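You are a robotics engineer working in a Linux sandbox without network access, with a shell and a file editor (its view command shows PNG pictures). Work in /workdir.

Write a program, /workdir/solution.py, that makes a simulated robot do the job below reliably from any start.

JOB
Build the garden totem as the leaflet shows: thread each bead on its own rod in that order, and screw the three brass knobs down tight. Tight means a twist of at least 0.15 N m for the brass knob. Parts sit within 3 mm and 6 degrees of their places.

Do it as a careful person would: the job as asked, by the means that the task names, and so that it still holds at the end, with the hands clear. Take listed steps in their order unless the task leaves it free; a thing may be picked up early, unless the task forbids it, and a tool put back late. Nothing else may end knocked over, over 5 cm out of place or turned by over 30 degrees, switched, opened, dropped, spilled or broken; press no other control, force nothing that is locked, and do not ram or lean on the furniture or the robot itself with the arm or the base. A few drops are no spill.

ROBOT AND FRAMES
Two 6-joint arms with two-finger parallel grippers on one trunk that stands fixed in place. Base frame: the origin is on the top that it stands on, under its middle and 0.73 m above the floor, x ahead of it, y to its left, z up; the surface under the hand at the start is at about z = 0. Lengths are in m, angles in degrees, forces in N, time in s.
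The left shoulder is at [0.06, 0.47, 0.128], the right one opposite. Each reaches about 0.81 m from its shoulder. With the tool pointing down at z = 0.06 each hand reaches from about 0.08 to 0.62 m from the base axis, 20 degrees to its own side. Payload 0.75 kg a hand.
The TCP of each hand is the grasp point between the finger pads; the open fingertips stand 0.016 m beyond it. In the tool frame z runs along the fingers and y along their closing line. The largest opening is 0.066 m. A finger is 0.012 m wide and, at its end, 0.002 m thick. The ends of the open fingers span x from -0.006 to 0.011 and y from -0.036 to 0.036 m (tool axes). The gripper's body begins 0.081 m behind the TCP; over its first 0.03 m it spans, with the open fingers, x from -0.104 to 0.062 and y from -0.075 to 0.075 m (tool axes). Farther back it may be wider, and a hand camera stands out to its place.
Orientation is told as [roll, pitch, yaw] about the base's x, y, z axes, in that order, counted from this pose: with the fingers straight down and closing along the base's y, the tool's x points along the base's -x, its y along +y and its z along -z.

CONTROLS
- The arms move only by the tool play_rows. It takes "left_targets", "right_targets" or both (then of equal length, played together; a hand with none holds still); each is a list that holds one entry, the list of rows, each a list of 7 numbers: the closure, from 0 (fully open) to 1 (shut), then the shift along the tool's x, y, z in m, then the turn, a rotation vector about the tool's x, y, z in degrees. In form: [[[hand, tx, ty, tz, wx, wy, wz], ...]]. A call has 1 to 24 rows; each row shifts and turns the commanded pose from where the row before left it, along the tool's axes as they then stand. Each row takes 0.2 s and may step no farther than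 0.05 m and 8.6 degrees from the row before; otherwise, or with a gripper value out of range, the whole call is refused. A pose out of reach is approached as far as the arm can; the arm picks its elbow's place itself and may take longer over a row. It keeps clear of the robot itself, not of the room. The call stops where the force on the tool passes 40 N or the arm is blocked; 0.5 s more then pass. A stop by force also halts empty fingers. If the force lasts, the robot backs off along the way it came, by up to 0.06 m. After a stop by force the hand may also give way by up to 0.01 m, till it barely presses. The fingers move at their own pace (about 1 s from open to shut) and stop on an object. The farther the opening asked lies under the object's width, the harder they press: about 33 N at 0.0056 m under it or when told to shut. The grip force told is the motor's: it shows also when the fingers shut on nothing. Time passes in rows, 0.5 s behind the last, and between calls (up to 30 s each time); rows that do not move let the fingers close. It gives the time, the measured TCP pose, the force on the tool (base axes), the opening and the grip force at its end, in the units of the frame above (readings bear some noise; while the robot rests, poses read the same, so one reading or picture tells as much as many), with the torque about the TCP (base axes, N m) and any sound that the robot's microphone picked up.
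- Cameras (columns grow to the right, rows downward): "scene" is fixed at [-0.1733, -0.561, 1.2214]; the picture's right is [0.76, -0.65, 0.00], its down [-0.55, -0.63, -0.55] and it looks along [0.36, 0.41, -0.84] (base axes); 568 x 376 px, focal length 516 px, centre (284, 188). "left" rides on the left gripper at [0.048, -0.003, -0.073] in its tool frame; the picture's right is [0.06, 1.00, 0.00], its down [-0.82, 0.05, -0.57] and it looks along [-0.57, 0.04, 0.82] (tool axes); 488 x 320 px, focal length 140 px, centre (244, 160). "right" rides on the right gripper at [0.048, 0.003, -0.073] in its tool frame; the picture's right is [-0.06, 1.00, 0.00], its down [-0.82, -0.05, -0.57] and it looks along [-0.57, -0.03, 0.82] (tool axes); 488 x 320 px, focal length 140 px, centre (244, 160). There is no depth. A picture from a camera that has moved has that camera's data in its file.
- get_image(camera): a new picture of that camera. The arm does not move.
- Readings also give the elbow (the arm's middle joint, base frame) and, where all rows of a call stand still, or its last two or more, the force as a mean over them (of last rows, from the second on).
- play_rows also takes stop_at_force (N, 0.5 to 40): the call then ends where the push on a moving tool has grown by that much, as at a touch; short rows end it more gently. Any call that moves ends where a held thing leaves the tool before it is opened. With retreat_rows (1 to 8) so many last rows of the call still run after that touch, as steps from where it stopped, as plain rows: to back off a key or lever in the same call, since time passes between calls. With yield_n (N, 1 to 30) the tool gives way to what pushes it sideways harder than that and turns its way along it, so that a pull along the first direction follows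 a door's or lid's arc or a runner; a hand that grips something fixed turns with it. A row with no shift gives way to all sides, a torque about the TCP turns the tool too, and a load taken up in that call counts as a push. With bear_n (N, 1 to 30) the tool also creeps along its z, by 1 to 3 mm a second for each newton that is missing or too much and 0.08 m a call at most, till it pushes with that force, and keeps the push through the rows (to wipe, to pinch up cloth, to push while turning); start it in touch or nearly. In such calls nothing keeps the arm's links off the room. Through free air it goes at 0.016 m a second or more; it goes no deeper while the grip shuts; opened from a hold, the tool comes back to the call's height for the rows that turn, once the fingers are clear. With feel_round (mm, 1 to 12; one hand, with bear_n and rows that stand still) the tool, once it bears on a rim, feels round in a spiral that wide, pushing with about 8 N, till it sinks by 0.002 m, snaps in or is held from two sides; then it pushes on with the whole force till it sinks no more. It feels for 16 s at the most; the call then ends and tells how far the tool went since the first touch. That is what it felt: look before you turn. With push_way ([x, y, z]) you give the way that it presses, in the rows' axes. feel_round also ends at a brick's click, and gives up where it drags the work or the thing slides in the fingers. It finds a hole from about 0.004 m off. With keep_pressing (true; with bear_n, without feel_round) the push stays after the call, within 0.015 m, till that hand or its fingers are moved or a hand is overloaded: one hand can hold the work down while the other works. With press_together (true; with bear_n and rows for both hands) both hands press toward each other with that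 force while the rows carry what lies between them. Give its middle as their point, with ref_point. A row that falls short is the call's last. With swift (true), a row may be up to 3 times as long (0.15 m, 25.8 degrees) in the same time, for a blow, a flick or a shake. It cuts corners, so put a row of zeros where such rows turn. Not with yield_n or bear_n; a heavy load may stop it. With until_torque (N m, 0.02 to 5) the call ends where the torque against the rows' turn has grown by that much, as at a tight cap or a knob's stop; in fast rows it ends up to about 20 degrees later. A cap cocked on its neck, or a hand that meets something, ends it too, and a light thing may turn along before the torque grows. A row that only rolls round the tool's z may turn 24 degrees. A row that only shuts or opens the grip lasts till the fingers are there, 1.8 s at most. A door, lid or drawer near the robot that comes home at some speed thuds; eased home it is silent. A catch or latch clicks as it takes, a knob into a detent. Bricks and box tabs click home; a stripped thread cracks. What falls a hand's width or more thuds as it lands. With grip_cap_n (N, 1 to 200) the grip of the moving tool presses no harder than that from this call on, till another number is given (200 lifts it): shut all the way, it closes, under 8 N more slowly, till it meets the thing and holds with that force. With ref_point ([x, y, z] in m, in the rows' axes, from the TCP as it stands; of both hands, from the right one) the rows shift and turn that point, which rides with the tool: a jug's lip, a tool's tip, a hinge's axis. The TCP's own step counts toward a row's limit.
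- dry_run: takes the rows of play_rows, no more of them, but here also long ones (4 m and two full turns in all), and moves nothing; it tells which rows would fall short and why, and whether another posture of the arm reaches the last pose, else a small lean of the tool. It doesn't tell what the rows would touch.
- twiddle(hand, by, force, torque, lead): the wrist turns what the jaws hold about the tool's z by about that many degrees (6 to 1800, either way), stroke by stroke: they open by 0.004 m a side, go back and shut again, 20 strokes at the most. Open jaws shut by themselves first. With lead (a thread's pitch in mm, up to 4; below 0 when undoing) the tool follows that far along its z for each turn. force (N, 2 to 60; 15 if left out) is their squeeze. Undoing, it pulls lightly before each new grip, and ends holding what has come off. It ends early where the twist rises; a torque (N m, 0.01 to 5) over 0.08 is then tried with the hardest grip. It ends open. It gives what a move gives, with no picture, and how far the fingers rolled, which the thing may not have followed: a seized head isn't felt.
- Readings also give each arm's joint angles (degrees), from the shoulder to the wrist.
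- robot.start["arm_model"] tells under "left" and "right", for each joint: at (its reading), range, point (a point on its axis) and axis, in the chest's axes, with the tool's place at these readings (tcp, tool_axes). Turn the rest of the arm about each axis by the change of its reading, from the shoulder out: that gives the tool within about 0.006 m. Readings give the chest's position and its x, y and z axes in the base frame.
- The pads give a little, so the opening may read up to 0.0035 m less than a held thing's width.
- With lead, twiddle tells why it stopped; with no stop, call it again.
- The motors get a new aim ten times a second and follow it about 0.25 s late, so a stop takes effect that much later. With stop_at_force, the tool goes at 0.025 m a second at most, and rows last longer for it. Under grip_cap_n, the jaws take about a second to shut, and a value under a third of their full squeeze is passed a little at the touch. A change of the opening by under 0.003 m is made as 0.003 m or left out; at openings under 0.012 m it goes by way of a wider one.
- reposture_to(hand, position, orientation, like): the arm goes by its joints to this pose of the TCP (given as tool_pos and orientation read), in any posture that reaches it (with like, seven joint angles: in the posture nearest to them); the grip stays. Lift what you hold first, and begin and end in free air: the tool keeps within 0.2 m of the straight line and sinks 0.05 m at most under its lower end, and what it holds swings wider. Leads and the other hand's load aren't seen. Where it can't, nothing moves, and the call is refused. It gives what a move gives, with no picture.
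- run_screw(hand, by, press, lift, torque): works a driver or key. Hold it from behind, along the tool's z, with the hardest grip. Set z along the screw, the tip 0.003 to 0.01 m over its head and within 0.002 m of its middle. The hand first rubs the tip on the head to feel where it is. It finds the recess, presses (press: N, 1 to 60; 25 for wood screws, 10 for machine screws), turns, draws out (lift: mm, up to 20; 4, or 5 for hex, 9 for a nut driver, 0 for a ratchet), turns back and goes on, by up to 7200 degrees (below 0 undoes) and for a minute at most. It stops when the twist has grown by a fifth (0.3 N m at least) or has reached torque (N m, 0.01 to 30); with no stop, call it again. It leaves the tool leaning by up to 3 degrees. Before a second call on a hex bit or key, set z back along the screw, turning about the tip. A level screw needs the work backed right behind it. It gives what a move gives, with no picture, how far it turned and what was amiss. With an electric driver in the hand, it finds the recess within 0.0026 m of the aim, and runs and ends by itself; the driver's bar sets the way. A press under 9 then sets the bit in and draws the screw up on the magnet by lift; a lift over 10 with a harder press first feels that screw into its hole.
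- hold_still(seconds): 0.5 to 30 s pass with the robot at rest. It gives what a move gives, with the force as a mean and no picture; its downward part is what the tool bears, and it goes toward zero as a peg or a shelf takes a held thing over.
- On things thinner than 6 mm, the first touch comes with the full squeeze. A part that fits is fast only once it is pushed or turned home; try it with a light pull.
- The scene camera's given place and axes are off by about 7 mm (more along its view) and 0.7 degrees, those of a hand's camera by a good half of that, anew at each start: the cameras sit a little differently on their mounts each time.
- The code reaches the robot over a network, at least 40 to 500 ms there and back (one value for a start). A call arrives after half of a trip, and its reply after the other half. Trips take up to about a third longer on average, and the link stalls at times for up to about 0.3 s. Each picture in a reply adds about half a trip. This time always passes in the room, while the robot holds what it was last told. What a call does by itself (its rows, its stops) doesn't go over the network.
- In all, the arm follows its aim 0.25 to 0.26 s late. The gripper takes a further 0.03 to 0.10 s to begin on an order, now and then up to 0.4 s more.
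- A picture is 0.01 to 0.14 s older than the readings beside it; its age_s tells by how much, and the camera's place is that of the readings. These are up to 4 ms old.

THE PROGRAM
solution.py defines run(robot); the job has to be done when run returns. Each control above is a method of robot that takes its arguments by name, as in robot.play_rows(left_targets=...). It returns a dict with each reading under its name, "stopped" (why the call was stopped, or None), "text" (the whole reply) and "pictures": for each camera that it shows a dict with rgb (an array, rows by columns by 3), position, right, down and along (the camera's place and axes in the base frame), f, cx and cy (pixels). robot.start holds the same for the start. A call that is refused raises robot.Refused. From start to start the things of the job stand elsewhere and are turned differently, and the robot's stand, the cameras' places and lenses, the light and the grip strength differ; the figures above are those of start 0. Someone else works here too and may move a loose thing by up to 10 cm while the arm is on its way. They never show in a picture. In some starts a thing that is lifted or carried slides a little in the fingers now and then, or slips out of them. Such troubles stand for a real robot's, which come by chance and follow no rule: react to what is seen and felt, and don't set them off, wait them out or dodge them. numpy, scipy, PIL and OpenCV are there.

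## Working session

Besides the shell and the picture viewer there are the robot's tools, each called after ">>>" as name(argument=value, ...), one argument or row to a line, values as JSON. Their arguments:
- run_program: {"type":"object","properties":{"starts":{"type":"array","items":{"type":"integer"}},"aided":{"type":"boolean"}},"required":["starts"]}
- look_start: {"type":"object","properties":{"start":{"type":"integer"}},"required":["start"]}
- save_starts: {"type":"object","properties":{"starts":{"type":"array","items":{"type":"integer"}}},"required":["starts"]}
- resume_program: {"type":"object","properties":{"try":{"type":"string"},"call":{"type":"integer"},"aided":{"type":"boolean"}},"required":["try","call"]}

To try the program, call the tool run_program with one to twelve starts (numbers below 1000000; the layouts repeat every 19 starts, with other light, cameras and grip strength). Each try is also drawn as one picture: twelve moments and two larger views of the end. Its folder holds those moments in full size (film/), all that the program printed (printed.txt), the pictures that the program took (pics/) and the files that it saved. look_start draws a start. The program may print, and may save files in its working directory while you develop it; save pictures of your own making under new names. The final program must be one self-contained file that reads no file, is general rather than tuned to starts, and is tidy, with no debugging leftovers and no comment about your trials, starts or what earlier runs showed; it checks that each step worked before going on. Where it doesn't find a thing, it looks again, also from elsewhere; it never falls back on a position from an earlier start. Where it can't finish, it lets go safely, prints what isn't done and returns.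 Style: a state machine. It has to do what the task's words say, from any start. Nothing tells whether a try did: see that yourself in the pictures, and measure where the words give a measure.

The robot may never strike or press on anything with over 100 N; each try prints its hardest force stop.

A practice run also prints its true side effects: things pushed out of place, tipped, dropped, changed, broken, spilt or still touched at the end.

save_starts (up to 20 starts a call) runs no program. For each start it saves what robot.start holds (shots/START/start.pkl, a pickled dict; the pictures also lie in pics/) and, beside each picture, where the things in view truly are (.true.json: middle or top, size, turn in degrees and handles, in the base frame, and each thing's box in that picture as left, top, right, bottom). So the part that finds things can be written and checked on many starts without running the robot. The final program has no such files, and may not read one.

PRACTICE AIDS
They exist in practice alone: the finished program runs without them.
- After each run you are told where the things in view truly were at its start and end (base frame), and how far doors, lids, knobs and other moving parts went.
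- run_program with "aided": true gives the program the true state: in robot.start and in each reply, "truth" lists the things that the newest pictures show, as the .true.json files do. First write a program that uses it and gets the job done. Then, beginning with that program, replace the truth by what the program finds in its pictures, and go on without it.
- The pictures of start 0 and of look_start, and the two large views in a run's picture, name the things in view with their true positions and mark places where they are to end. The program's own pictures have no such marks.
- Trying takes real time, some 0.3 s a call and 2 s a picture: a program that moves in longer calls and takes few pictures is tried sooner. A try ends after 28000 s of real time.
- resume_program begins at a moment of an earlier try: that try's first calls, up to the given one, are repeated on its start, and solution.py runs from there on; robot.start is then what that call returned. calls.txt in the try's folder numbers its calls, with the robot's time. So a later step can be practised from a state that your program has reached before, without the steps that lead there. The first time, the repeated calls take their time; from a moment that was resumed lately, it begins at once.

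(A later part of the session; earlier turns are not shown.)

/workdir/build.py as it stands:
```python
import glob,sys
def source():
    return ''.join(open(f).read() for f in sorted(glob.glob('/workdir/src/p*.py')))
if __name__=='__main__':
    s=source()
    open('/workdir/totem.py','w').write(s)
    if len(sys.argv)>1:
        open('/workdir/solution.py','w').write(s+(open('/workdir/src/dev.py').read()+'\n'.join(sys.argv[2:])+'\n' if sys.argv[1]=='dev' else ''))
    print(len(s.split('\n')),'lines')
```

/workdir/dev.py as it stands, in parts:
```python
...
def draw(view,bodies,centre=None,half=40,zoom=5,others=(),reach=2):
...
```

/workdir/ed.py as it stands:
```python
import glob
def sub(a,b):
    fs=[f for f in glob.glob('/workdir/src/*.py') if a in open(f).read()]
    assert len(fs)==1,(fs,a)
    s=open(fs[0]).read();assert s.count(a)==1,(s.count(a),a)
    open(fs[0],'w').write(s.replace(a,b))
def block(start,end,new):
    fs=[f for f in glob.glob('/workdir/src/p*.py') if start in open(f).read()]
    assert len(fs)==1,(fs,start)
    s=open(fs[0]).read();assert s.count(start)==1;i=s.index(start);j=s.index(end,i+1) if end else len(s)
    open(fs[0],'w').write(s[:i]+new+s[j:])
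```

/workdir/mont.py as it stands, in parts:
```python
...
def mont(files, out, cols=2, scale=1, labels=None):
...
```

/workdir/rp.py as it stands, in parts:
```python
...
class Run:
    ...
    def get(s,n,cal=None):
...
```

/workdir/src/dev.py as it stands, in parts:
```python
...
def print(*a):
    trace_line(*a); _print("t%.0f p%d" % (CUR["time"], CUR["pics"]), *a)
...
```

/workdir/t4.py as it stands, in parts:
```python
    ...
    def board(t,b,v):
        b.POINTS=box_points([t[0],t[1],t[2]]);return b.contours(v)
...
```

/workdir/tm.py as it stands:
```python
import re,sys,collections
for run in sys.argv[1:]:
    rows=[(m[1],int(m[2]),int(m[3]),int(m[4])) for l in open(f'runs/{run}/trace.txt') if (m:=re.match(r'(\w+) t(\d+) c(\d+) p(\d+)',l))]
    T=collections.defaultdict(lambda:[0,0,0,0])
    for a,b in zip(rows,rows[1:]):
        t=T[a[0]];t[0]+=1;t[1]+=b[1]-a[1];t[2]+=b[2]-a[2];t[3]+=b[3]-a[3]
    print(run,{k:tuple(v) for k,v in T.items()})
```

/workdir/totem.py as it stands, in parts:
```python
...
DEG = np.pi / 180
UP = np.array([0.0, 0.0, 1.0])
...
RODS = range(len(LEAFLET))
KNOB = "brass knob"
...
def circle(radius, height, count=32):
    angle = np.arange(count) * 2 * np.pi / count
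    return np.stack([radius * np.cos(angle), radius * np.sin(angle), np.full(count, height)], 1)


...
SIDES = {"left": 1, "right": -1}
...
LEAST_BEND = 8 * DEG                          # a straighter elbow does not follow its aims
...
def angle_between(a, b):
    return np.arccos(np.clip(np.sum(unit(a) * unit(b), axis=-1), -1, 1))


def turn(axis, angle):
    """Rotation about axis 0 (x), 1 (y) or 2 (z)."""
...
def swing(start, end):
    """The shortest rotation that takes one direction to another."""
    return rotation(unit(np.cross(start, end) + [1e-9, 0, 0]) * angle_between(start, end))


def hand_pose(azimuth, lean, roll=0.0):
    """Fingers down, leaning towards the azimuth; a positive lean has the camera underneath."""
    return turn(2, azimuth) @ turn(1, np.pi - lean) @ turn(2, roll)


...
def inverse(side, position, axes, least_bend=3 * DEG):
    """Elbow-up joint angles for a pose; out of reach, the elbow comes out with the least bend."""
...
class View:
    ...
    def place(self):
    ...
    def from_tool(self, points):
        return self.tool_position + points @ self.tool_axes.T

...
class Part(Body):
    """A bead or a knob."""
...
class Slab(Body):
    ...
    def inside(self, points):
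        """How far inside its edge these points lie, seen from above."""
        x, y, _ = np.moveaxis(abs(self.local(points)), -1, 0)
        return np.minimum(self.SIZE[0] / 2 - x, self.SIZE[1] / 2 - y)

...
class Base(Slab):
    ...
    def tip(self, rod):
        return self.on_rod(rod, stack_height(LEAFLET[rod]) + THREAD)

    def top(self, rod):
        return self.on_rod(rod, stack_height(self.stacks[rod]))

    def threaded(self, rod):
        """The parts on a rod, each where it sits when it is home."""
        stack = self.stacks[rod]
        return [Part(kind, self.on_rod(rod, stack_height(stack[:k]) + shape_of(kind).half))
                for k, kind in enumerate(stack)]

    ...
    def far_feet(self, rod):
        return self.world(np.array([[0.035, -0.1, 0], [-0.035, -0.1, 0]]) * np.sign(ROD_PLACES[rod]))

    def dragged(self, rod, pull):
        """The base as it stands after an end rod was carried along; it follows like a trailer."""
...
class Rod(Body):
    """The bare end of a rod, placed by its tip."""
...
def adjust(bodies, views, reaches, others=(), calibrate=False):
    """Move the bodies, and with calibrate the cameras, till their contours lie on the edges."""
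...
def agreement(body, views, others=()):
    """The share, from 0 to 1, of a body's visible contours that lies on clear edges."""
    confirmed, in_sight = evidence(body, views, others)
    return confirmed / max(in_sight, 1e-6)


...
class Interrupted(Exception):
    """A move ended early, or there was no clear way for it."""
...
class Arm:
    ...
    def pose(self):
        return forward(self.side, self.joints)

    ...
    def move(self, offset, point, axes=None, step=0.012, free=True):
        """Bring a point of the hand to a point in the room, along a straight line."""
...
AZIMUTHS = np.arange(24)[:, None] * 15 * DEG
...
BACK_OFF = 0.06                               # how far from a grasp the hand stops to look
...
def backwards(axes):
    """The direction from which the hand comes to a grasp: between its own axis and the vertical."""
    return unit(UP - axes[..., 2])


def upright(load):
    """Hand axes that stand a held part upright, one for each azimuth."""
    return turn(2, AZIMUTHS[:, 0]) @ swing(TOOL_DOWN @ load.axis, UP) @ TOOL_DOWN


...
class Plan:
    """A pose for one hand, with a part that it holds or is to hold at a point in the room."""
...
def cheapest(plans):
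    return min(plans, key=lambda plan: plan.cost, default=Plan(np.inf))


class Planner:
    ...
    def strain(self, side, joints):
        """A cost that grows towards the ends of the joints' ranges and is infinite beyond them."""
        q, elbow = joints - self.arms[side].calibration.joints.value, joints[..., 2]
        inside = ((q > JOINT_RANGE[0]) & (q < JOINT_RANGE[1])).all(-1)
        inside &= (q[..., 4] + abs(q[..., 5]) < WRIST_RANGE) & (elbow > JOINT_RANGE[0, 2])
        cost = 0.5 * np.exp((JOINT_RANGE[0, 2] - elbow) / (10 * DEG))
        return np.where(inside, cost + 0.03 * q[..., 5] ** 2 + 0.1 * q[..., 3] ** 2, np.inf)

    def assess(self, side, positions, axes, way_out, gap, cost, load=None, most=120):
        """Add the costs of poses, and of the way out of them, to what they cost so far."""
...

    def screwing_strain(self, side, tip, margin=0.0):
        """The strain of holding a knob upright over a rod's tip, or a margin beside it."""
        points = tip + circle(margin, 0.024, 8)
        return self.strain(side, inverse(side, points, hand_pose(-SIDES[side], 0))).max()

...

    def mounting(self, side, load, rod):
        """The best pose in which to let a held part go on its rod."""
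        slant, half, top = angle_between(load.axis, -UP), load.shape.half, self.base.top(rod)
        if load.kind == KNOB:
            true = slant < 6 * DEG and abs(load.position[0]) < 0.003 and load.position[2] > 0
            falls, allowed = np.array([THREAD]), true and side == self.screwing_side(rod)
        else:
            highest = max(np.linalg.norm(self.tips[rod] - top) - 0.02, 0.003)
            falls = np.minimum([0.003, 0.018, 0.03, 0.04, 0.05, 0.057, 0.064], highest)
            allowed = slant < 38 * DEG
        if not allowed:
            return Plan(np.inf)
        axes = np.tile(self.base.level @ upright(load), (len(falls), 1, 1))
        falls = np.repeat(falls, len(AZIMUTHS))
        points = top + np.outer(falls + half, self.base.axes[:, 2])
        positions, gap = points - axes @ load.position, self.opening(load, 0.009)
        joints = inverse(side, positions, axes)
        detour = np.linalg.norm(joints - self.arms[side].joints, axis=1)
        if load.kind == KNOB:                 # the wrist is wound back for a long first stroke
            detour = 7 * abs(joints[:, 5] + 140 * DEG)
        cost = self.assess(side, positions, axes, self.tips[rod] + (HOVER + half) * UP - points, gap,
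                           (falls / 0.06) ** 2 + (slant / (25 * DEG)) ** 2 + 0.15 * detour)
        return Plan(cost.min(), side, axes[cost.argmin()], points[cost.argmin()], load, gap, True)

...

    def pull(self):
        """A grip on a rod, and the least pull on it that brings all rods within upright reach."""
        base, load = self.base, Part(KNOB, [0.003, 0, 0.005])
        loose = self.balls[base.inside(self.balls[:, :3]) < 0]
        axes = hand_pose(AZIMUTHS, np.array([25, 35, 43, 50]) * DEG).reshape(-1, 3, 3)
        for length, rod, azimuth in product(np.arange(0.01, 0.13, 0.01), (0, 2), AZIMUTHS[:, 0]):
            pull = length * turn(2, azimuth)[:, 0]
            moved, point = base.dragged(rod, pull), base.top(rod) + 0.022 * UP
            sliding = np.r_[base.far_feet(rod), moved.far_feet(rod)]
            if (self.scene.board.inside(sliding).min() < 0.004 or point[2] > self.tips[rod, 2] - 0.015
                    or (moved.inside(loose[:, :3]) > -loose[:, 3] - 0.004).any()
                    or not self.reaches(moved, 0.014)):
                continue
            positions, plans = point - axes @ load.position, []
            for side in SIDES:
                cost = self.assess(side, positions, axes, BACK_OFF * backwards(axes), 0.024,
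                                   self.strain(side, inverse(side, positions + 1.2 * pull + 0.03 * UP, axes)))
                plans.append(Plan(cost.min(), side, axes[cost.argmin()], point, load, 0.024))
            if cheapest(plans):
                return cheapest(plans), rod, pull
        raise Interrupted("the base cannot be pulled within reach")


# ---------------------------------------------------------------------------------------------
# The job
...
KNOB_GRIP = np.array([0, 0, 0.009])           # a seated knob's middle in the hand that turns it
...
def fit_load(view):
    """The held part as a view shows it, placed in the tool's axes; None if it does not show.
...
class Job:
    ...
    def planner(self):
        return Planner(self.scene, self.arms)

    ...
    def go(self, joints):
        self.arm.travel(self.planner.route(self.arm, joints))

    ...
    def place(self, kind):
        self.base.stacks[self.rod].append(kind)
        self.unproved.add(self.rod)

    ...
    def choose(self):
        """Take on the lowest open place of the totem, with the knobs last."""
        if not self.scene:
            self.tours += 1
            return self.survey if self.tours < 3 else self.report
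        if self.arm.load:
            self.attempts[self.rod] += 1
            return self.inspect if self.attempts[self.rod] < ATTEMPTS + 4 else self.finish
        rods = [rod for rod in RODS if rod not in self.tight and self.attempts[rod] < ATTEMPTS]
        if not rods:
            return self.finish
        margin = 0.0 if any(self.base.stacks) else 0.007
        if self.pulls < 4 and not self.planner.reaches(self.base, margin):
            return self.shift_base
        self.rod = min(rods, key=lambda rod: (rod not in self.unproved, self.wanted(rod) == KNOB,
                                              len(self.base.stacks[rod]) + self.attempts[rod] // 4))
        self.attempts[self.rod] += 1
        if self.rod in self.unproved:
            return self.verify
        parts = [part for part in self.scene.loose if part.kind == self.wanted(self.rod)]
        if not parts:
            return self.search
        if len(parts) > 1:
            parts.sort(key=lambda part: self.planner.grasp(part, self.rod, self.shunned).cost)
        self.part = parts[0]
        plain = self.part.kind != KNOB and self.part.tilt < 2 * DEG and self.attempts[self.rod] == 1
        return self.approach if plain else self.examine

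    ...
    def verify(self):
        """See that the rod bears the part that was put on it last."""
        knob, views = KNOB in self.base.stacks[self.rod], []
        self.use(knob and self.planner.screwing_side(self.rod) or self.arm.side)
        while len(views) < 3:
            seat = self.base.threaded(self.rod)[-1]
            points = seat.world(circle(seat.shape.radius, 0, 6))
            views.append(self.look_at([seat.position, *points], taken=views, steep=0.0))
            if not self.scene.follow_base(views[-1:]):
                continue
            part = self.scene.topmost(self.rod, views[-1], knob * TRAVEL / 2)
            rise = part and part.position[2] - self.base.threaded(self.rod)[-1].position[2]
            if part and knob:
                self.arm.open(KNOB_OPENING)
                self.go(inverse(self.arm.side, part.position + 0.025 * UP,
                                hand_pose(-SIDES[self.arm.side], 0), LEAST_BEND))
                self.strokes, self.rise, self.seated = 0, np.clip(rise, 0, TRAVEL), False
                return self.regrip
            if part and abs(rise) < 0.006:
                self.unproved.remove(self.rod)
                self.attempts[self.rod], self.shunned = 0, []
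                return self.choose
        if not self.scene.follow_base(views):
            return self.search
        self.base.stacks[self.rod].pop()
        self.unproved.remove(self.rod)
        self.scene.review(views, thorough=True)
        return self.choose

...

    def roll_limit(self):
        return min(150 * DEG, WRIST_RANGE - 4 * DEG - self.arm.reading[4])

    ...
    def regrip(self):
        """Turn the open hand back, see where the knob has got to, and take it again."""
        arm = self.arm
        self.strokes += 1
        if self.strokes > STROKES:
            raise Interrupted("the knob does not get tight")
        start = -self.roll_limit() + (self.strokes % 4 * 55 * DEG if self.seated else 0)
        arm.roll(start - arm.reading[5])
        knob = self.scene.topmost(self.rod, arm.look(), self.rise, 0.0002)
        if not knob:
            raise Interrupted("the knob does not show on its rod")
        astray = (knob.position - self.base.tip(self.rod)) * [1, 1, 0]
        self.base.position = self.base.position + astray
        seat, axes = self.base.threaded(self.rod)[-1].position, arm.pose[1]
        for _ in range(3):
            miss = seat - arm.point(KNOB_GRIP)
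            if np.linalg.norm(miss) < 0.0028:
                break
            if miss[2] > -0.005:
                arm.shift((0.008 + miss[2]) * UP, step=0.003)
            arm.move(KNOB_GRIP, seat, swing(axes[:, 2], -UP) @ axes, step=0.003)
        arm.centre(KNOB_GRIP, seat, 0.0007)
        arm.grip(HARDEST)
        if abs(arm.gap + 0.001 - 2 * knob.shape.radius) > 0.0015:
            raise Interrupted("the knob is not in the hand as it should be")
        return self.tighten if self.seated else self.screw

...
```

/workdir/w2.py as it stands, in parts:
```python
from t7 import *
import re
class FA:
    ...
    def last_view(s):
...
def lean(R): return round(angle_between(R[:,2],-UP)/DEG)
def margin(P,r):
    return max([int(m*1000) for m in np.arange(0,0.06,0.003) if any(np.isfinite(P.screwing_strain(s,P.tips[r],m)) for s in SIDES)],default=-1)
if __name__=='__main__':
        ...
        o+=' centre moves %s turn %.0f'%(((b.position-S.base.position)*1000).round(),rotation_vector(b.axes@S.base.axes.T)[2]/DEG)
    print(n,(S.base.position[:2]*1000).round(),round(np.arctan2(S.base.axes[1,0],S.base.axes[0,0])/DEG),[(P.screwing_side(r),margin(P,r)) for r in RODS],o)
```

```bash
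cd /workdir && python - <<'EOF'
from ed import *
block('''    def screwing_strain(self''','''    def mounting(self''','''    def screwing(self, side, tip, margin=0.003):
        """A pose for turning a knob on a tip or a margin beside it: upright, or nearly so."""
        leans = np.r_[[0 * UP], circle(1.5 * DEG, 0, 8), circle(3 * DEG, 0, 8)]
        axes = Rotation.from_rotvec(leans).as_matrix() @ hand_pose(-SIDES[side], 0)
        joints = inverse(side, tip + circle(margin, 0.024, 8), axes[:, None])
        cost = self.strain(side, joints).max(1) + np.linalg.norm(leans, axis=1) / DEG
        return Plan(cost.min(), side, axes[cost.argmin()])

    def reaches(self, base, margin):
        """Whether each rod of a base has an arm that can screw there, with a margin to spare."""
        return all(any(self.screwing(side, base.tip(rod), margin) for side in SIDES) for rod in RODS)

    def screwing_side(self, rod):
        plan = cheapest(self.screwing(side, self.tips[rod]) for side in SIDES)
        return plan.side if plan else None

''')
sub('''        slant, half, top = angle_between(load.axis, -UP), load.shape.half, self.base.top(rod)
        if load.kind == KNOB:
''','''        slant, half, top = angle_between(load.axis, -UP), load.shape.half, self.base.top(rod)
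        axes = self.base.level @ upright(load)
        if load.kind == KNOB:
            axes = swing(-UP, self.screwing(side, self.tips[rod]).axes[:, 2]) @ axes
''')
sub('''        axes = np.tile(self.base.level @ upright(load), (len(falls), 1, 1))
        falls = np.repeat(falls, len(AZIMUTHS))
''','''        axes, falls = np.tile(axes, (len(falls), 1, 1)), np.repeat(falls, len(AZIMUTHS))
''')
block('''    def pull(self):''',None,'''    def pull(self):
        """A grip on an end rod, and a short pull on it that brings all rods within reach."""
        base, load, pulls = self.base, Part(KNOB, [0.003, 0, 0.005]), []
        loose = self.balls[base.inside(self.balls[:, :3]) < 0]
        for length, rod, azimuth in product(np.arange(0.01, 0.13, 0.01), (0, 2), AZIMUTHS[:, 0]):
            pull = length * turn(2, azimuth)[:, 0]
            moved = base.dragged(rod, pull)
            sliding = self.scene.board.inside(np.r_[base.far_feet(rod), moved.far_feet(rod)])
            room = (-moved.inside(loose[:, :3]) - loose[:, 3]).min(initial=1)
            bare = self.tips[rod, 2] - base.top(rod)[2] > 0.037
            if bare and min(sliding.min(), room) > 0.004 and self.reaches(moved, 0.021):
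                pulls.append((length + 0.06 * np.exp(-room / 0.02), rod, pull))
        axes = hand_pose(AZIMUTHS, np.array([25, 35, 43, 50]) * DEG).reshape(-1, 3, 3)
        for _, rod, pull in sorted(pulls, key=lambda option: option[0]):
            point, plans = base.top(rod) + 0.022 * UP, []
            positions = point - axes @ load.position
            for side in SIDES:
                cost = self.strain(side, inverse(side, positions + 1.2 * pull + 0.03 * UP, axes))
                cost = self.assess(side, positions, axes, BACK_OFF * backwards(axes), 0.024, cost)
                plans.append(Plan(cost.min(), side, axes[cost.argmin()], point, load, 0.024))
            if cheapest(plans):
                return cheapest(plans), rod, pull
        raise Interrupted("the base cannot be pulled within reach")
''')
sub("margin = 0.0 if any(self.base.stacks) else 0.007","margin = 0.003 if any(self.base.stacks) else 0.012")
sub('''                self.go(inverse(self.arm.side, part.position + 0.025 * UP,
                                hand_pose(-SIDES[self.arm.side], 0), LEAST_BEND))
''','''                self.go(inverse(self.arm.side, part.position + 0.025 * UP, self.screwing_axes(),
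                                LEAST_BEND))
''')
sub('''    def roll_limit(self):''','''    def screwing_axes(self):
        return self.planner.screwing(self.arm.side, self.base.tip(self.rod)).axes

    def roll_limit(self):''')
sub('''        seat, axes = self.base.threaded(self.rod)[-1].position, arm.pose[1]
''','''        seat, axes = self.base.threaded(self.rod)[-1].position, arm.pose[1]
        axes = swing(axes[:, 2], self.screwing_axes()[:, 2]) @ axes
''')
sub("arm.move(KNOB_GRIP, seat, swing(axes[:, 2], -UP) @ axes, step=0.003)","arm.move(KNOB_GRIP, seat, axes, step=0.003)")
EOF
python build.py dev; sed -i 's/any(np.isfinite(P.screwing_strain(s,P.tips\[r\],m)) for s in SIDES)/any(P.screwing(s,P.tips[r],m) for s in SIDES)/; s/(P.screwing_side(r),margin(P,r))/(P.screwing_side(r),margin(P,r),lean(P.screwing(P.screwing_side(r) or "left",P.tips[r]).axes))/' w2.py; sed -i 's/0.007/0.012/' w5.py; time python w2.py; python w5.py 5 7 11 15
```

```text
2034 lines
0 [281.  23.] 125 [('right', 51, 0), ('left', 45, 0), ('left', 57, 0)] 
1 [275.  19.] -87 [('left', 21, 0), ('left', 45, 0), ('left', 24, 0)] 
2 [278.  -6.] -66 [('left', 27, 0), ('right', 33, 0), ('right', 33, 0)] 
3 [311.  12.] 0 [('left', 57, 0), ('left', 18, 0), ('right', 57, 0)] 
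4 [278.  -7.] 126 [('right', 51, 0), ('right', 30, 0), ('left', 42, 0)] 
5 [275.  22.] -95 [('left', 15, 0), ('left', 48, 0), ('left', 36, 0)] 
6 [249.  19.] -160 [('right', 57, 0), ('left', 57, 0), ('left', 57, 0)] 
7 [205.  23.] -80 [('left', 57, 0), ('left', 27, 0), (None, -1, 0)] PULL right r2 [ 0.057 -0.057] l43 centre moves [ 45. -27.   2.] turn 23
8 [312.  68.] 1 [('left', 57, 0), ('left', 57, 0), ('right', 30, 0)] 
9 [310.  14.] 0 [('left', 57, 0), ('left', 21, 0), ('right', 57, 0)] 
10 [319.  15.] 0 [('left', 57, 0), ('left', 18, 0), ('right', 57, 0)] 
11 [216.  21.] 132 [(None, 0, 0), ('left', 36, 0), ('left', 57, 0)] PULL right r0 [0.02 0.  ] l35 centre moves [16.  4.  1.] turn 4
12 [309.  64.] 0 [('left', 57, 0), ('left', 57, 0), ('right', 36, 0)] 
13 [257. -20.] 120 [('right', 24, 0), ('right', 54, 0), ('left', 30, 0)] 
14 [309.  65.] 0 [('left', 57, 0), ('left', 57, 0), ('right', 36, 0)] 
15 [256. -37.] -123 [('right', 57, 0), ('right', 57, 0), ('right', 15, 0)] 
16 [310.  12.] 0 [('left', 57, 0), ('left', 21, 0), ('right', 57, 0)] 
17 [280.  88.] -78 [('left', 57, 0), ('left', 57, 0), ('left', 54, 0)] 
18 [268.  16.] -164 [('right', 57, 0), ('left', 45, 0), ('left', 57, 0)] 
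5 ['white disc s0 c5.1 relay t28 l21', 'yellow barrel s2 c1.9  t0 l14', 'brass knob s0 c3.7 relay t0 l7', 'brass knob s0 c5.5 relay t0 l21']
7 ['PULL', 'brass knob s0 c5.1 relay t28 l7']
11 ['PULL', 'green barrel s0 c7.8 relay t88 l32']
15 ['brass knob s0 c4.4 relay t0 l28', 'brass knob s0 c5.2 relay t30 l7', 'brass knob s0 c7.5 relay t91 l28']
real	0m4.249s
user	0m3.587s
sys	0m0.317s
```

>>> run_program(
  starts=[46,64],
)

```text
start 46: the program ran to its end; ended at 2658 s after 1169 calls; force stops 0; side effects: none; picture: runs/037_start46/film.png
truly, at the start (base frame, m): totem base middle [0.31, 0.065, 0.101], turned -90.0 degrees; disc bead middle [0.314, 0.388, 0.021], turned -144.0 degrees; round bead middle [0.169, -0.202, 0.014], turned 170.0 degrees; tapered bead middle [0.183, -0.315, 0.012], turned 138.0 degrees; disc bead middle [0.456, 0.37, 0.021], turned -53.0 degrees; barrel bead middle [0.212, 0.198, 0.025], turned -24.0 degrees; barrel bead middle [0.218, 0.347, 0.025], turned 3.0 degrees; disc bead middle [0.41, -0.083, 0.021], turned -25.0 degrees; round bead middle [0.26, -0.105, 0.026], turned 90.0 degrees; tapered bead middle [0.226, 0.423, 0.024], turned 150.0 degrees; disc bead middle [0.327, -0.309, 0.021], turned -14.0 degrees; round bead middle [0.318, -0.126, 0.026], turned 175.0 degrees; round bead middle [0.35, 0.317, 0.026], turned 90.0 degrees; disc bead middle [0.35, 0.235, 0.021], turned 90.0 degrees; tapered bead middle [0.436, -0.261, 0.024], turned 88.0 degrees; barrel bead middle [0.364, -0.195, 0.025], turned -114.0 degrees
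truly, at the end (base frame, m): totem base middle [0.306, 0.071, 0.101], turned -91.0 degrees; disc bead middle [0.307, 0.151, 0.05], turned -172.0 degrees; round bead middle [0.306, 0.151, 0.073], turned -127.0 degrees; tapered bead middle [0.306, 0.151, 0.098], turned 76.0 degrees; disc bead middle [0.306, 0.151, 0.118], turned -93.0 degrees; barrel bead middle [0.307, 0.151, 0.14], turned -2.0 degrees; disc bead middle [0.306, 0.07, 0.076], turned -22.0 degrees; round bead middle [0.306, 0.071, 0.099], turned 117.0 degrees; tapered bead middle [0.305, 0.071, 0.124], turned 62.0 degrees; disc bead middle [0.306, 0.071, 0.144], turned 9.0 degrees; round bead middle [0.305, 0.07, 0.167], turned 177.0 degrees; round bead middle [0.305, -0.009, 0.056], turned 13.0 degrees; disc bead middle [0.305, -0.009, 0.079], turned 49.0 degrees; tapered bead middle [0.305, -0.009, 0.099], turned 109.0 degrees; barrel bead middle [0.305, -0.009, 0.123], turned -90.0 degrees; tapered bead middle [0.305, -0.01, 0.148], turned -4.0 degrees
t475 p48 thread: the bead does not go on the rod
t494 p50 thread: the bead does not go on the rod
t581 p56 thread: the bead does not go on the rod
t594 p58 thread: the bead does not go on the rod
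t614 p60 thread: the bead does not go on the rod
t942 p87 thread: the bead does not go on the rod
t960 p89 thread: the bead does not go on the rod
t981 p91 thread: the bead does not go on the rod
t1146 p106 thread: the bead does not go on the rod
t1169 p108 thread: the bead does not go on the rod
t1187 p110 thread: the bead does not go on the rod
t1354 p126 thread: the bead does not go on the rod
t1374 p128 thread: the bead does not go on the rod
t1397 p130 thread: the bead does not go on the rod
t1469 p137 thread: the bead does not go on the rod
t1487 p139 thread: the bead does not go on the rod
t1503 p141 thread: the bead does not go on the rod
t1863 p169 catch_thread: the knob has not caught the thread
t1896 p172 catch_thread: the knob has not caught the thread
t1928 p175 catch_thread: the knob has not caught the thread
t2243 p197 catch_thread: the knob has not caught the thread
t2274 p200 catch_thread: the knob has not caught the thread
t2307 p203 catch_thread: the knob has not caught the thread
t2445 p217 catch_thread: the knob has not caught the thread
t2478 p220 catch_thread: the knob has not caught the thread
t2505 p223 catch_thread: the knob has not caught the thread
t2586 p231 catch_thread: the knob has not caught the thread
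t2657 p239 Not done: rod 3 from the left still needs its brass knob.
t2657 p239 END t2657 c1171 p239 cpu120 {0, 1} [6, 7, 5] grip 33.6

start 64: the program ran to its end; ended at 1891 s after 935 calls; force stops 0; side effects: none; picture: runs/037_start64/film.png
truly, at the start (base frame, m): totem base middle [0.204, 0.024, 0.1], turned -170.0 degrees; disc bead middle [0.3, 0.349, 0.021], turned 90.0 degrees; round bead middle [0.242, -0.358, 0.026], turned 109.0 degrees; tapered bead middle [0.149, -0.247, 0.018], turned -171.0 degrees; disc bead middle [0.418, 0.38, 0.021], turned -131.0 degrees; barrel bead middle [0.18, 0.185, 0.025], turned 60.0 degrees; barrel bead middle [0.228, 0.244, 0.025], turned -18.0 degrees; disc bead middle [0.374, -0.138, 0.021], turned 124.0 degrees; round bead middle [0.37, -0.348, 0.026], turned -155.0 degrees; tapered bead middle [0.198, 0.356, 0.024], turned -79.0 degrees; disc bead middle [0.39, -0.279, 0.021], turned 89.0 degrees; round bead middle [0.282, -0.24, 0.026], turned 116.0 degrees; round bead middle [0.303, 0.242, 0.026], turned -177.0 degrees; disc bead middle [0.3, 0.185, 0.021], turned 90.0 degrees; tapered bead middle [0.251, -0.154, 0.024], turned 44.0 degrees; barrel bead middle [0.3, -0.319, 0.025], turned 90.0 degrees
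truly, at the end (base frame, m): totem base middle [0.243, 0.009, 0.101], turned -150.0 degrees; disc bead middle [0.312, 0.05, 0.05], turned 79.0 degrees; round bead middle [0.312, 0.05, 0.073], turned 44.0 degrees; tapered bead middle [0.313, 0.049, 0.098], turned 124.0 degrees; disc bead middle [0.312, 0.049, 0.118], turned -131.0 degrees; barrel bead middle [0.312, 0.05, 0.14], turned 98.0 degrees; barrel bead middle [0.242, 0.01, 0.055], turned -22.0 degrees; disc bead middle [0.243, 0.01, 0.076], turned 150.0 degrees; round bead middle [0.244, 0.01, 0.099], turned -118.0 degrees; tapered bead middle [0.243, 0.009, 0.124], turned 4.0 degrees; disc bead middle [0.244, 0.009, 0.144], turned 157.0 degrees; round bead middle [0.243, 0.009, 0.167], turned 143.0 degrees; round bead middle [0.174, -0.03, 0.056], turned 67.0 degrees; disc bead middle [0.174, -0.03, 0.078], turned 168.0 degrees; tapered bead middle [0.173, -0.03, 0.098], turned 51.0 degrees; barrel bead middle [0.173, -0.03, 0.123], turned 154.0 degrees
t1891 p172 END t1891 c937 p172 cpu94 {0, 1, 2} [6, 7, 6] grip 28.7
```

```bash
cd /workdir; grep -h -B1 -A1 "gap_below" runs/037_*/trace.txt; grep -h -A1 "catch_thread t" runs/037_*/trace.txt | grep move; python tm.py 037_start46 037_start64
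```

```text
     fit_load 0.52 [0.5 0. 0.9] tilt 1 (was [-2.3 -0.1 5.1] 1) gap 23.9
     gap_below 7.5
     move [0.6 3. 0.8]
--
     fit_load 0.63 [-1.6 0.1 8.1] tilt 1 (was [-2.4 0.  9. ] 1) gap 23.9
     gap_below 25.6
catch_thread: the knob has not caught the thread
--
     fit_load 0.62 [-1.4 0.1 7.8] tilt 1 (was [-2.4 0.1 8.9] 1) gap 23.9
     gap_below 24.4
catch_thread: the knob has not caught the thread
--
     fit_load 0.60 [-1.5 0.1 7.9] tilt 1 (was [-2.4 0.1 8.9] 1) gap 23.9
     gap_below 26.0
catch_thread: the knob has not caught the thread
--
     fit_load 0.52 [1.2 0. 5.4] tilt 0 (was [-1.  0.  7.8] 0) gap 23.9
     gap_below 22.9
catch_thread: the knob has not caught the thread
--
     fit_load 0.52 [0.1 0.1 6.5] tilt 0 (was [-1. -0.  7.7] 0) gap 23.9
     gap_below 23.2
catch_thread: the knob has not caught the thread
--
     fit_load 0.53 [0.2 0.1 6.4] tilt 0 (was [-1.  0.  7.7] 0) gap 23.9
     gap_below 25.0
catch_thread: the knob has not caught the thread
--
     fit_load 0.55 [1.3 0. 7.6] tilt 0 (was [-1.1 0.1 10.3] 0) gap 23.9
     gap_below 25.4
catch_thread: the knob has not caught the thread
--
     fit_load 0.55 [0.2 0.2 8.7] tilt 0 (was [-1.  0. 10.2] 0) gap 23.9
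     gap_below 23.2
catch_thread: the knob has not caught the thread
--
     fit_load 0.52 [-0.  0.1 9. ] tilt 0 (was [-1.2 0. 10.3] 0) gap 23.9
     gap_below 24.5
catch_thread: the knob has not caught the thread
--
     fit_load 0.54 [-0.3 0.1 8.5] tilt -0 (was [-1.3 0.1 9.6] -0) gap 24.1
     gap_below 22.4
catch_thread: the knob has not caught the thread
--
     fit_load 0.58 [1.1 0. 6.6] tilt 1 (was [-0.4 -0.1 6.3] 1) gap 24.1
     gap_below 3.5
     move [-3.1 -0.2 1.8]
     move [-3.6 -0.6 -6.4]
     move [0.1 0.7 0.7]
     move [0.6 0.5 1.2]
     move [0.1 1.3 1.2]
     move [ 1.4 -0.3 -12.3]
     move [0. 0.7 0.4]
     move [0.7 1.3 0.9]
     move [0. 1.1 1.9]
     move [0. 0.7 2.6]
     move [ 0.3 -0.3 1.5]
     move [-0.3 0.4 2.4]
     move [0. 0.3 0.5]
     move [ 0.3 -0.4 -12. ]
     move [ 1.7 -2.1 -5.2]
     move [ 0.3 -0.7 -11.7]
037_start46 {'survey': (1, 98, 48, 20), 'approach': (30, 296, 110, 30), 'grasp': (30, 341, 128, 0), 'inspect': (57, 0, 57, 57), 'aim': (47, 270, 110, 47), 'thread': (45, 573, 238, 0), 'release': (16, 139, 48, 0), 'verify': (16, 42, 34, 17), 'put_down': (12, 209, 66, 12), 'examine': (14, 169, 81, 28), 'recover': (27, 50, 27, 0), 'catch_thread': (12, 157, 60, 11), 'regrip': (17, 188, 107, 17), 'screw': (14, 93, 28, 0), 'tighten': (3, 29, 26, 0), 'finish': (1, 3, 3, 0)}
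037_start64 {'survey': (2, 166, 94, 40), 'shift_base': (1, 71, 18, 1), 'approach': (23, 239, 89, 23), 'grasp': (23, 222, 94, 0), 'inspect': (23, 0, 23, 23), 'aim': (19, 114, 44, 19), 'thread': (19, 207, 96, 0), 'release': (16, 123, 48, 0), 'verify': (16, 35, 32, 16), 'examine': (8, 105, 49, 16), 'catch_thread': (3, 33, 14, 1), 'regrip': (29, 294, 205, 29), 'screw': (22, 150, 44, 0), 'tighten': (7, 52, 59, 0), 'put_down': (4, 75, 25, 4), 'finish': (1, 5, 3, 0)}
```

```bash
cd /workdir && awk '/^aim/{if($7==2)p=1; else p=0} /^(release|recover|regrip|put_down)/{if(p)print $1; p=0} p' runs/037_start46/trace.txt | grep -v "best_plan\|the bead does\|has not caught" | sed 's/^ *//; s/cpu[0-9]* //' | awk '/^aim/{printf "\n%s %s %s %s|",$4,$7,$8,$9;next} /^thread|^catch/{next} /^fit_load/{sub(/\(was.*/,"")} /^follow_base/{printf "fb %s|",$3;next} {sub(/fit_load |follow_rod |True /,""); printf "%s|",$0}' | cut -c1-230
```

```text
p30 brown round #1|0.42 [2. 0.1 3.3] tilt -7 |fb 0.52|True 0.40 [ 0.2 -0.4 0. ] tip [311.1 -9.9 166.2]|move [ 1.  1.3 -1.1]|centre [-0.4 0.8 4.2]|move [ 0.8 -0.  9. ]|move [ 1.  0.2 -2.3]|release|
p47 white disc #1|0.43 [2.4 0. 9.2] tilt -7 |fb 0.56|True 0.39 [ 0.3 -0.2 0. ] tip [311.3 -9.6 166.2]|move [-1.6 0.4 -2.9]|centre [ 0.9 -0.2 5.4]|move [ 0.7 0.2 10.3]|recover|
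p49 white disc #2|0.40 [2.3 0. 9.3] tilt -7 |fb 0.56|True 0.43 [ 0.4 -0.2 0. ] tip [311.1 -9.4 165.9]|move [-1.3 1.5 -3. ]|centre [0. 0. 3.4]|move [ 0.5 0. 10.7]|recover|
p51 white disc #3|0.39 [2.4 0. 9.2] tilt -7 |fb 0.58|True 0.45 [ 0.2 -0.2 0. ] tip [311.  -9.6 165.9]|move [-1.9 1.1 -3.3]|centre [ 1.5 -1.8 3.2]|move [1. 0.3 0.3]|release|
p68 blue tapered #1|0.42 [3.1 0. 6.2] tilt 0 |fb 0.52|True 0.38 [-0.6 -0.4 -0. ] tip [311.2 -11.1 168. ]|move [0.6 0.2 0.6]|centre [0.6 0.2 6.6]|move [0.8 0.8 2. ]|release|
p86 green barrel #1|0.25 [4.2 0. 5.1] tilt 0 |fb 0.46|True 0.39 [ 0.  0.1 -0. ] tip [312.8 -9.7 167.8]|move [ 0.6 -0.2 1.3]|centre [ 0.6 -0.2 7.3]|move [ 1.1 0.2 13. ]|recover|
p88 green barrel #2|0.25 [ 4.1 -0.  5.3] tilt 0 |fb 0.48|True 0.39 [ 0.3 -0.2 -0. ] tip [313.3 -10. 167.6]|move [1.3 0.1 1.6]|centre [0.3 0.3 9.4]|move [ 1.1 0.3 12.8]|recover|
p90 green barrel #3|0.25 [ 4.1 -0.  5.4] tilt 0 |fb 0.47|True 0.37 [ 0.3 -0.1 -0. ] tip [313.1 -9.7 167.8]|move [1.2 0. 1.7]|centre [-0.4 -0.3 10.5]|move [ 1.3 0.1 12.9]|recover|
p105 green barrel #5|0.24 [4.8 0. 8.1] tilt 0 |fb 0.43|True 0.38 [ 0.1 -0.3 -0. ] tip [313.2 -9.7 168.1]|move [1.2 0.3 1.4]|centre [ 0.1 -1.1 7.4]|move [ 1.5 0.6 12.5]|recover|
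p107 green barrel #6|0.25 [4.7 0. 8.3] tilt 0 |fb 0.34|True 0.33 [ 0.1 -0.1 -0. ] tip [313.1 -9.4 168.1]|move [0.9 0.8 0.3]|centre [-1.1 -2.  7.2]|move [ 0.8 0.9 12. ]|recover|
p109 green barrel #7|0.23 [4.4 0. 8.6] tilt 0 |fb 0.36|True 0.32 [ 0.4 -0.3 -0. ] tip [313.2 -9.5 168.3]|move [1.3 0.6 1.5]|centre [ 0.2 -0.3 7.9]|move [ 1.  0.8 11.8]|recover|
p120 green barrel #9|0.28 [ 2.4 -0.1 6.9] tilt 1 |fb 0.53|True 0.34 [-0.4 0.2 -0. ] tip [311.2 -11.2 167.3]|move [1.2 0.3 1.1]|centre [ 0.2 -0.2 7.4]|move [-0.4 0.3 2. ]|release|
p125 yellow tapered #1|0.41 [ 1.3 -0.  5.9] tilt -7 |fb 0.19|True 0.44 [-0.4 0. -0. ] tip [310.1 -9.5 166. ]|move [-0.9 1.4 -3.7]|centre [ 0.5 -0.9 4.8]|move [ 0.9 0.1 10.5]|recover|
p127 yellow tapered #2|0.44 [ 1. -0.1 6.3] tilt -7 |fb 0.18|True 0.42 [-0.2 0.2 0. ] tip [309.8 -9.5 166.4]|move [-2.  1.8 -3.4]|centre [ 0.3 -0.6 3.7]|move [ 0.9 0.5 10.5]|recover|
p129 yellow tapered #3|0.43 [ 1. -0.1 6.3] tilt -7 |fb 0.18|True 0.43 [-0.3 0.2 0. ] tip [309.9 -9.5 166.7]|move [-1.6 3. -2.5]|centre [1. 0.8 3.4]|move [ 0.7 0.6 10.2]|recover|
p136 yellow tapered #5|0.42 [1.8 0.1 8.4] tilt -0 |fb 0.17|True 0.38 [ 0.2 0.1 -0. ] tip [312.6 -9.1 167.4]|move [ 1.  0.5 -0.5]|centre [-0.3 -0.6 5.7]|move [ 0.8 0. 12.2]|recover|
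p138 yellow tapered #6|0.42 [2. 0.1 8.2] tilt -0 |fb 0.21|True 0.35 [ 0.4 0. -0. ] tip [313.  -9.5 167.2]|move [ 2.2 -1.  0.4]|centre [ 0.6 -0.1 7. ]|move [ 1.  0.3 12.7]|recover|
p140 yellow tapered #7|0.47 [1.3 0.1 8.7] tilt 3 |fb 0.21|True 0.36 [ 0.5 -0.2 -0. ] tip [312.9 -9.6 167.3]|move [0.3 0.1 1.5]|centre [0.3 0.1 7.5]|move [ 0.2 0.3 11.8]|recover|
p147 yellow tapered #9|0.37 [2.7 0. 8.7] tilt -0 |fb 0.15|True 0.30 [-0.4 -0.2 -0. ] tip [311.2 -11. 168. ]|move [0.1 0.4 0.9]|centre [0.1 0.4 6.9]|move [-0.1 0.8 1.1]|release|
p167 brass knob #1|0.65 [-2.4 0.  9. ] tilt 1 |fb 0.22|True 0.27 [-0.2 -0.  0. ] tip [312.1 -4.7 167.2]|move [1.9 0.9 0. ]|centre [-0.6 -1.  8. ]|move [1. 1.3 6.2]|move [0.1 0.7 0.7]|0.63 [-1.6 0.1 8.1] tilt 1 |gap_below 25.6|reco
p170 brass knob #2|0.68 [-2.4 0.1 8.9] tilt 1 |fb 0.23|True 0.25 [-0.1 0.1 0. ] tip [311.7 -4.4 167.1]|move [2. 1.1 1.1]|centre [-0.2 -0.9 10.2]|move [1.4 1.6 6.5]|move [0.6 0.5 1.2]|0.62 [-1.4 0.1 7.8] tilt 1 |gap_below 24.4|reco
p173 brass knob #3|0.66 [-2.4 0.1 8.9] tilt 1 |fb 0.22|True 0.24 [-0.1 -0.1 0. ] tip [311.6 -4.6 167. ]|move [2.3 1. 2.1]|centre [-0.1 0.4 9.1]|move [1.4 1.8 6.9]|move [0.1 1.3 1.2]|0.60 [-1.5 0.1 7.9] tilt 1 |gap_below 26.0|recov
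p195 brass knob #5|0.65 [-1.  0.  7.8] tilt 0 |fb 0.31|True 0.25 [-0.2 -0.1 0. ] tip [307.1 -4.4 167.3]|move [ 0.5 2.2 -0.1]|centre [-0.1 0.2 7.4]|move [0.2 1.5 6.5]|move [0. 0.7 0.4]|0.52 [1.2 0. 5.4] tilt 0 |gap_below 22.9|recov
p198 brass knob #6|0.64 [-1. -0.  7.7] tilt 0 |fb 0.28|True 0.27 [ 0.1 -0.3 0. ] tip [307.3 -4.9 166.8]|move [2.3 0.5 0.3]|centre [0.2 0.5 6.5]|move [0.6 1.6 7.1]|move [0.7 1.3 0.9]|0.52 [0.1 0.1 6.5] tilt 0 |gap_below 23.2|recove
p201 brass knob #7|0.63 [-1.  0.  7.7] tilt 0 |fb 0.35|True 0.27 [-0.3 -0.2 0. ] tip [307.2 -4.6 167. ]|move [0.4 0.9 0.7]|centre [-0.3 -0.8 11.4]|move [0.4 0.8 6.9]|move [0. 1.1 1.9]|0.53 [0.2 0.1 6.4] tilt 0 |gap_below 25.0|reco
p209 brass knob #9|0.76 [1.1 0. 7.5] tilt 10 |fb 0.31|True 0.31 [-0.1 -0.2 0. ] tip [307.4 -4.7 167.2]|put_down|
p215 brass knob #10|0.66 [-1.1 0.1 10.3] tilt 0 |fb 0.29|True 0.23 [-0.1 0.1 0. ] tip [307.5 -4.2 167.1]|move [1.9 0.1 0.6]|centre [-0.1 -0.9 8.3]|move [0.5 1.3 6.6]|move [0. 0.7 2.6]|0.55 [1.3 0. 7.6] tilt 0 |gap_below 25.4|recov
p218 brass knob #11|0.67 [-1.  0. 10.2] tilt 0 |fb 0.27|True 0.28 [ 0.1 -0.2 0. ] tip [307.3 -4.7 167.2]|move [-0.2 1.4 1.4]|centre [-0.5 0.5 10.2]|move [0.4 0.5 6.4]|move [ 0.3 -0.3 1.5]|0.55 [0.2 0.2 8.7] tilt 0 |gap_below 23.2|
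p221 brass knob #12|0.67 [-1.2 0. 10.3] tilt 0 |fb 0.29|True 0.31 [ 0.2 -0.1 0. ] tip [307.5 -4.5 167.3]|move [0. 0.6 1.7]|centre [0. 0.6 7.7]|move [-0.5 0.7 6.2]|move [-0.3 0.4 2.4]|0.52 [-0.  0.1 9. ] tilt 0 |gap_below 24.5|reco
p229 brass knob #14|0.62 [-1.3 0.1 9.6] tilt -0 |fb 0.27|True 0.22 [-0.2 0.  0. ] tip [307.2 -4.6 167.4]|move [ 2.2 -0.6 1.1]|centre [-0.3 -0.  9.6]|move [0.7 0.6 6.2]|move [0. 0.3 0.5]|0.54 [-0.3 0.1 8.5] tilt -0 |gap_below 22.4|
p232 brass knob #15|0.76 [1. 0. 7.4] tilt 11 |fb 0.25|True 0.26 [-0.2 -0.1 0. ] tip [307.2 -4.5 167. ]|put_down|
```

```bash
cd /workdir && python - <<'EOF'
from rp import *
np.set_printoptions(precision=1,suppress=True)
R=Run('037_start46')
ims=[];L=[]
for n in (86,120,195,196,197,198):
    v,S=R.get(n);S2=R.get(n+1)[1]
    tip=S2.base.tip(2);l=fit_load(v);m=v.from_tool(l.position)
    print(n,v.entry['state'],v.joints/DEG,'tip in tool',(tip-v.tool_position)@v.tool_axes*1000,'elev',90-angle_between(v.position-tip,UP)/DEG, v.calibration.joints.value/DEG,v.calibration.mount.value[:3]*1000,v.calibration.mount.value[3:]/DEG)
    ims.append(draw(v,[Rod(S2.base,2),S2.base.threaded(2)[-1],room(l,v)],(tip+m)/2,half=53,zoom=4));L.append('%d %s z%.0f'%(n,v.entry['state'],v.tool_position[2]*1000))
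mont(ims,'m.png',3,1,L)
EOF
```

```text
86 inspect [ 42.4  16.2  95.2  -0.2  68.8 -10.3] tip in tool [-104.8  155.3  -77.6] elev -2.0804564456609143 [ 1.   0.2 -0.3 -0.7 -1.8 -1.3] [ 1.  -4.6  4.5] [ 0.1 -0.3 -0.2]
120 inspect [26.6 17.8 92.3 -0.2 70.2 25.9] tip in tool [129.7 268.8 -74.1] elev -0.8822147286166739 [ 1.   0.2 -0.3 -0.7 -1.8 -1.3] [ 1.  -4.6  4.5] [ 0.1 -0.3 -0.2]
195 inspect [ 30.4   7.8 107.7  -0.2  64.7  33.2] tip in tool [ 84.5 273.4 -81.5] elev -2.384590398707161 [ 1.   0.2 -0.3 -0.7 -1.8 -1.3] [ 1.  -4.6  4.5] [ 0.1 -0.3 -0.2]
196 aim [  66.3   33.6   44.3    0.1  102.1 -113.6] tip in tool [42.8  0.3 40.4] elev 87.15007828939693 [ 1.   0.2 -0.3 -0.7 -1.8 -1.3] [ 1.  -4.6  4.5] [ 0.1 -0.3 -0.2]
197 catch_thread [ 62.   39.4  36.2   0.2 103.3 148.6] tip in tool [-4.  -1.9 29.4] elev 63.14757212256278 [ 1.   0.2 -0.3 -0.7 -1.8 -1.3] [ 1.  -4.6  4.5] [ 0.1 -0.3 -0.2]
198 inspect [  61.9   41.6   31.3    0.2  106.2 -133. ] tip in tool [-5.1  5.1 34. ] elev 63.12207431440892 [ 1.   0.2 -0.3 -0.7 -1.8 -1.3] [ 1.  -4.6  4.5] [ 0.1 -0.3 -0.2]
```

View /workdir/m.png

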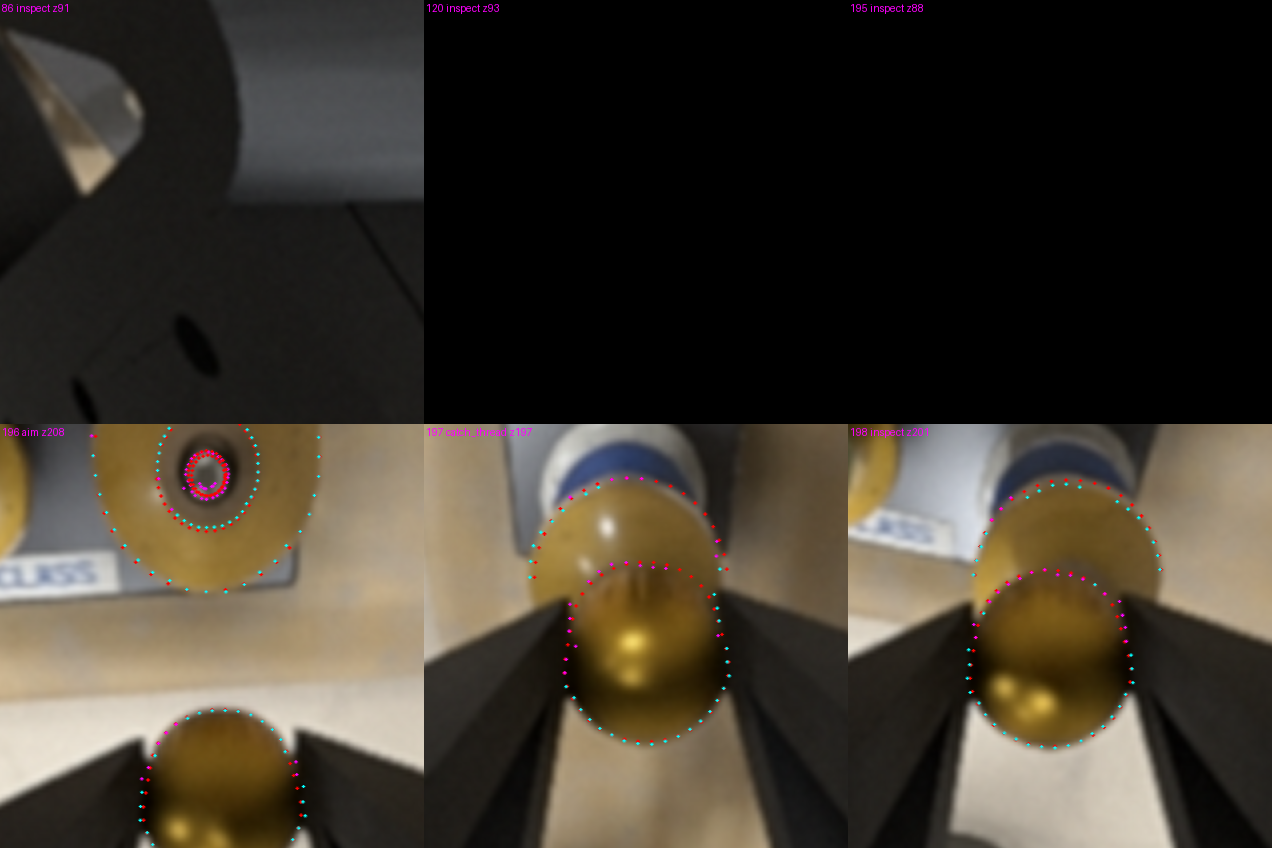

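```bash
cd /workdir && cat > e9.py <<'EOF'
from rp import *
np.set_printoptions(precision=1,suppress=True)
R=Run('037_start46');V=[]
S=R.get(200)[1];S.base.position=S.base.position
for n in range(196,234):
    v,_=R.get(n)
    if v.entry['state'] not in('aim','catch_thread','inspect') or v.calibration.side!='right' or np.linalg.norm(v.tool_position-S.base.tip(2))>0.1: continue
    l=fit_load(v);v.load=l;v.place()
    b=S.base.threaded(2)[-1];p=Part(b.kind,b.position,UP,[0.004,0.004,0.004,0,0,0]);adjust([p],[v],(4,2,2))
    q=Part(b.kind,b.position,UP,[0.004,0.004,0.0,0,0,0]);adjust([q],[v],(4,2,2))
    print(n,v.entry['state'][:5],'roll %.0f'%(v.joints[5]/DEG),'bead',p.position*1000,'%.2f'%agreement(p,[v]),'fixz',q.position[:2]*1000,'load',l.position*1000,'mouth',v.from_tool(l.position-0.011*l.axis)*1000);V.append(v)
c=V[0].calibration
for v in V: v.calibration=c;v.place()
print(c.joints.value/DEG,c.mount.value[:3]*1000,c.mount.value[3:]/DEG)
W=[R.get(n,cal=200)[0] for n in range(11,21)]
EOF
python e9.py
```

```text
196 aim roll -114 bead [307.4  -4.4 145.1] 0.50 fixz [307.4  -4.4] load [-1.   0.   7.8] mouth [263.3  -4.1 188.9]
197 catch roll 149 bead [305.5  -6.1 145.4] 0.54 fixz [305.5  -6.1] load [1.2 0.  5.4] mouth [308.7   0.7 180.4]
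198 inspe roll -133 bead [305.9  -4.3 147. ] 0.74 fixz [305.6  -4.4] load [0.  0.1 6.7] mouth [310.6   1.5 183.7]
199 aim roll -114 bead [307.3  -4.7 144.1] 0.50 fixz [307.4  -4.7] load [-1.  -0.   7.7] mouth [262.7  -1.9 189.2]
200 catch roll 149 bead [305.5  -5.8 145.9] 0.56 fixz [305.7  -5.8] load [0.1 0.1 6.5] mouth [309.1  -1.  180.8]
201 inspe roll -133 bead [305.8  -4.5 147. ] 0.77 fixz [305.5  -4.5] load [0.3 0.1 6.4] mouth [310.6   0.5 187.7]
202 aim roll -114 bead [307.5  -4.6 144.5] 0.49 fixz [307.6  -4.6] load [-1.   0.   7.7] mouth [264.3  -2.1 188.7]
203 catch roll 149 bead [305.4  -5.9 145.7] 0.56 fixz [305.4  -5.9] load [0.2 0.1 6.4] mouth [306.9  -0.9 182.4]
204 inspe roll -133 bead [305.7  -4.8 144.3] 0.64 fixz [305.8  -4.8] load [0.2 0.1 6.3] mouth [309.8   0.8 187. ]
210 aim roll -113 bead [307.4  -4.5 145.1] 0.49 fixz [307.5  -4.5] load [1.1 0.  7.5] mouth [264.5  -3.1 190. ]
216 aim roll -114 bead [307.6  -4.5 144.7] 0.49 fixz [307.7  -4.5] load [-1.1  0.1 10.3] mouth [262.3  -2.3 186. ]
217 catch roll 149 bead [305.5  -5.9 146. ] 0.45 fixz [305.4  -6.1] load [1.3 0.  7.6] mouth [308.    1.  182.7]
218 inspe roll -133 bead [305.8  -4.5 147. ] 0.75 fixz [305.4  -4.6] load [-0.   0.1  9.1] mouth [310.1   0.6 187.4]
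219 aim roll -114 bead [307.2  -4.6 145.3] 0.48 fixz [307.3  -4.6] load [-1.   0.  10.2] mouth [264.1  -1.5 188.2]
220 catch roll 149 bead [305.4  -5.9 145.9] 0.60 fixz [305.4  -6. ] load [0.2 0.2 8.7] mouth [307.7  -2.2 180.9]
221 inspe roll -133 bead [305.6  -4.6 146.6] 0.75 fixz [305.4  -4.7] load [0.4 0.1 8.6] mouth [310.   -1.7 186.6]
222 aim roll -114 bead [307.4  -4.5 145.4] 0.48 fixz [307.4  -4.5] load [-1.2  0.  10.3] mouth [263.2  -2.7 187.2]
223 catch roll 149 bead [305.4  -5.4 145.1] 0.43 fixz [305.4  -5.4] load [-0.   0.1  9. ] mouth [307.5  -1.7 181.6]
224 inspe roll -133 bead [305.8  -4.4 146.7] 0.76 fixz [305.5  -4.4] load [-0.1  0.1  9.1] mouth [309.8  -0.5 186.1]
230 aim roll -114 bead [307.3  -4.8 144.6] 0.50 fixz [307.4  -4.8] load [-1.3  0.1  9.6] mouth [262.1  -3.4 187.1]
231 catch roll 149 bead [305.3  -5.7 144.7] 0.55 fixz [305.4  -5.6] load [-0.3  0.1  8.5] mouth [308.1  -2.6 179.2]
232 inspe roll -133 bead [305.8  -4.6 146.3] 0.77 fixz [305.6  -4.6] load [0.5 0.1 7.7] mouth [310.   -1.1 185.2]
233 aim roll -114 bead [307.4  -4.5 144.5] 0.52 fixz [307.5  -4.4] load [1.  0.  7.4] mouth [264.1  -2.5 189. ]
[ 1.   0.2 -0.3 -0.7 -1.8 -1.3] [ 1.  -4.6  4.5] [ 0.1 -0.3 -0.2]
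```

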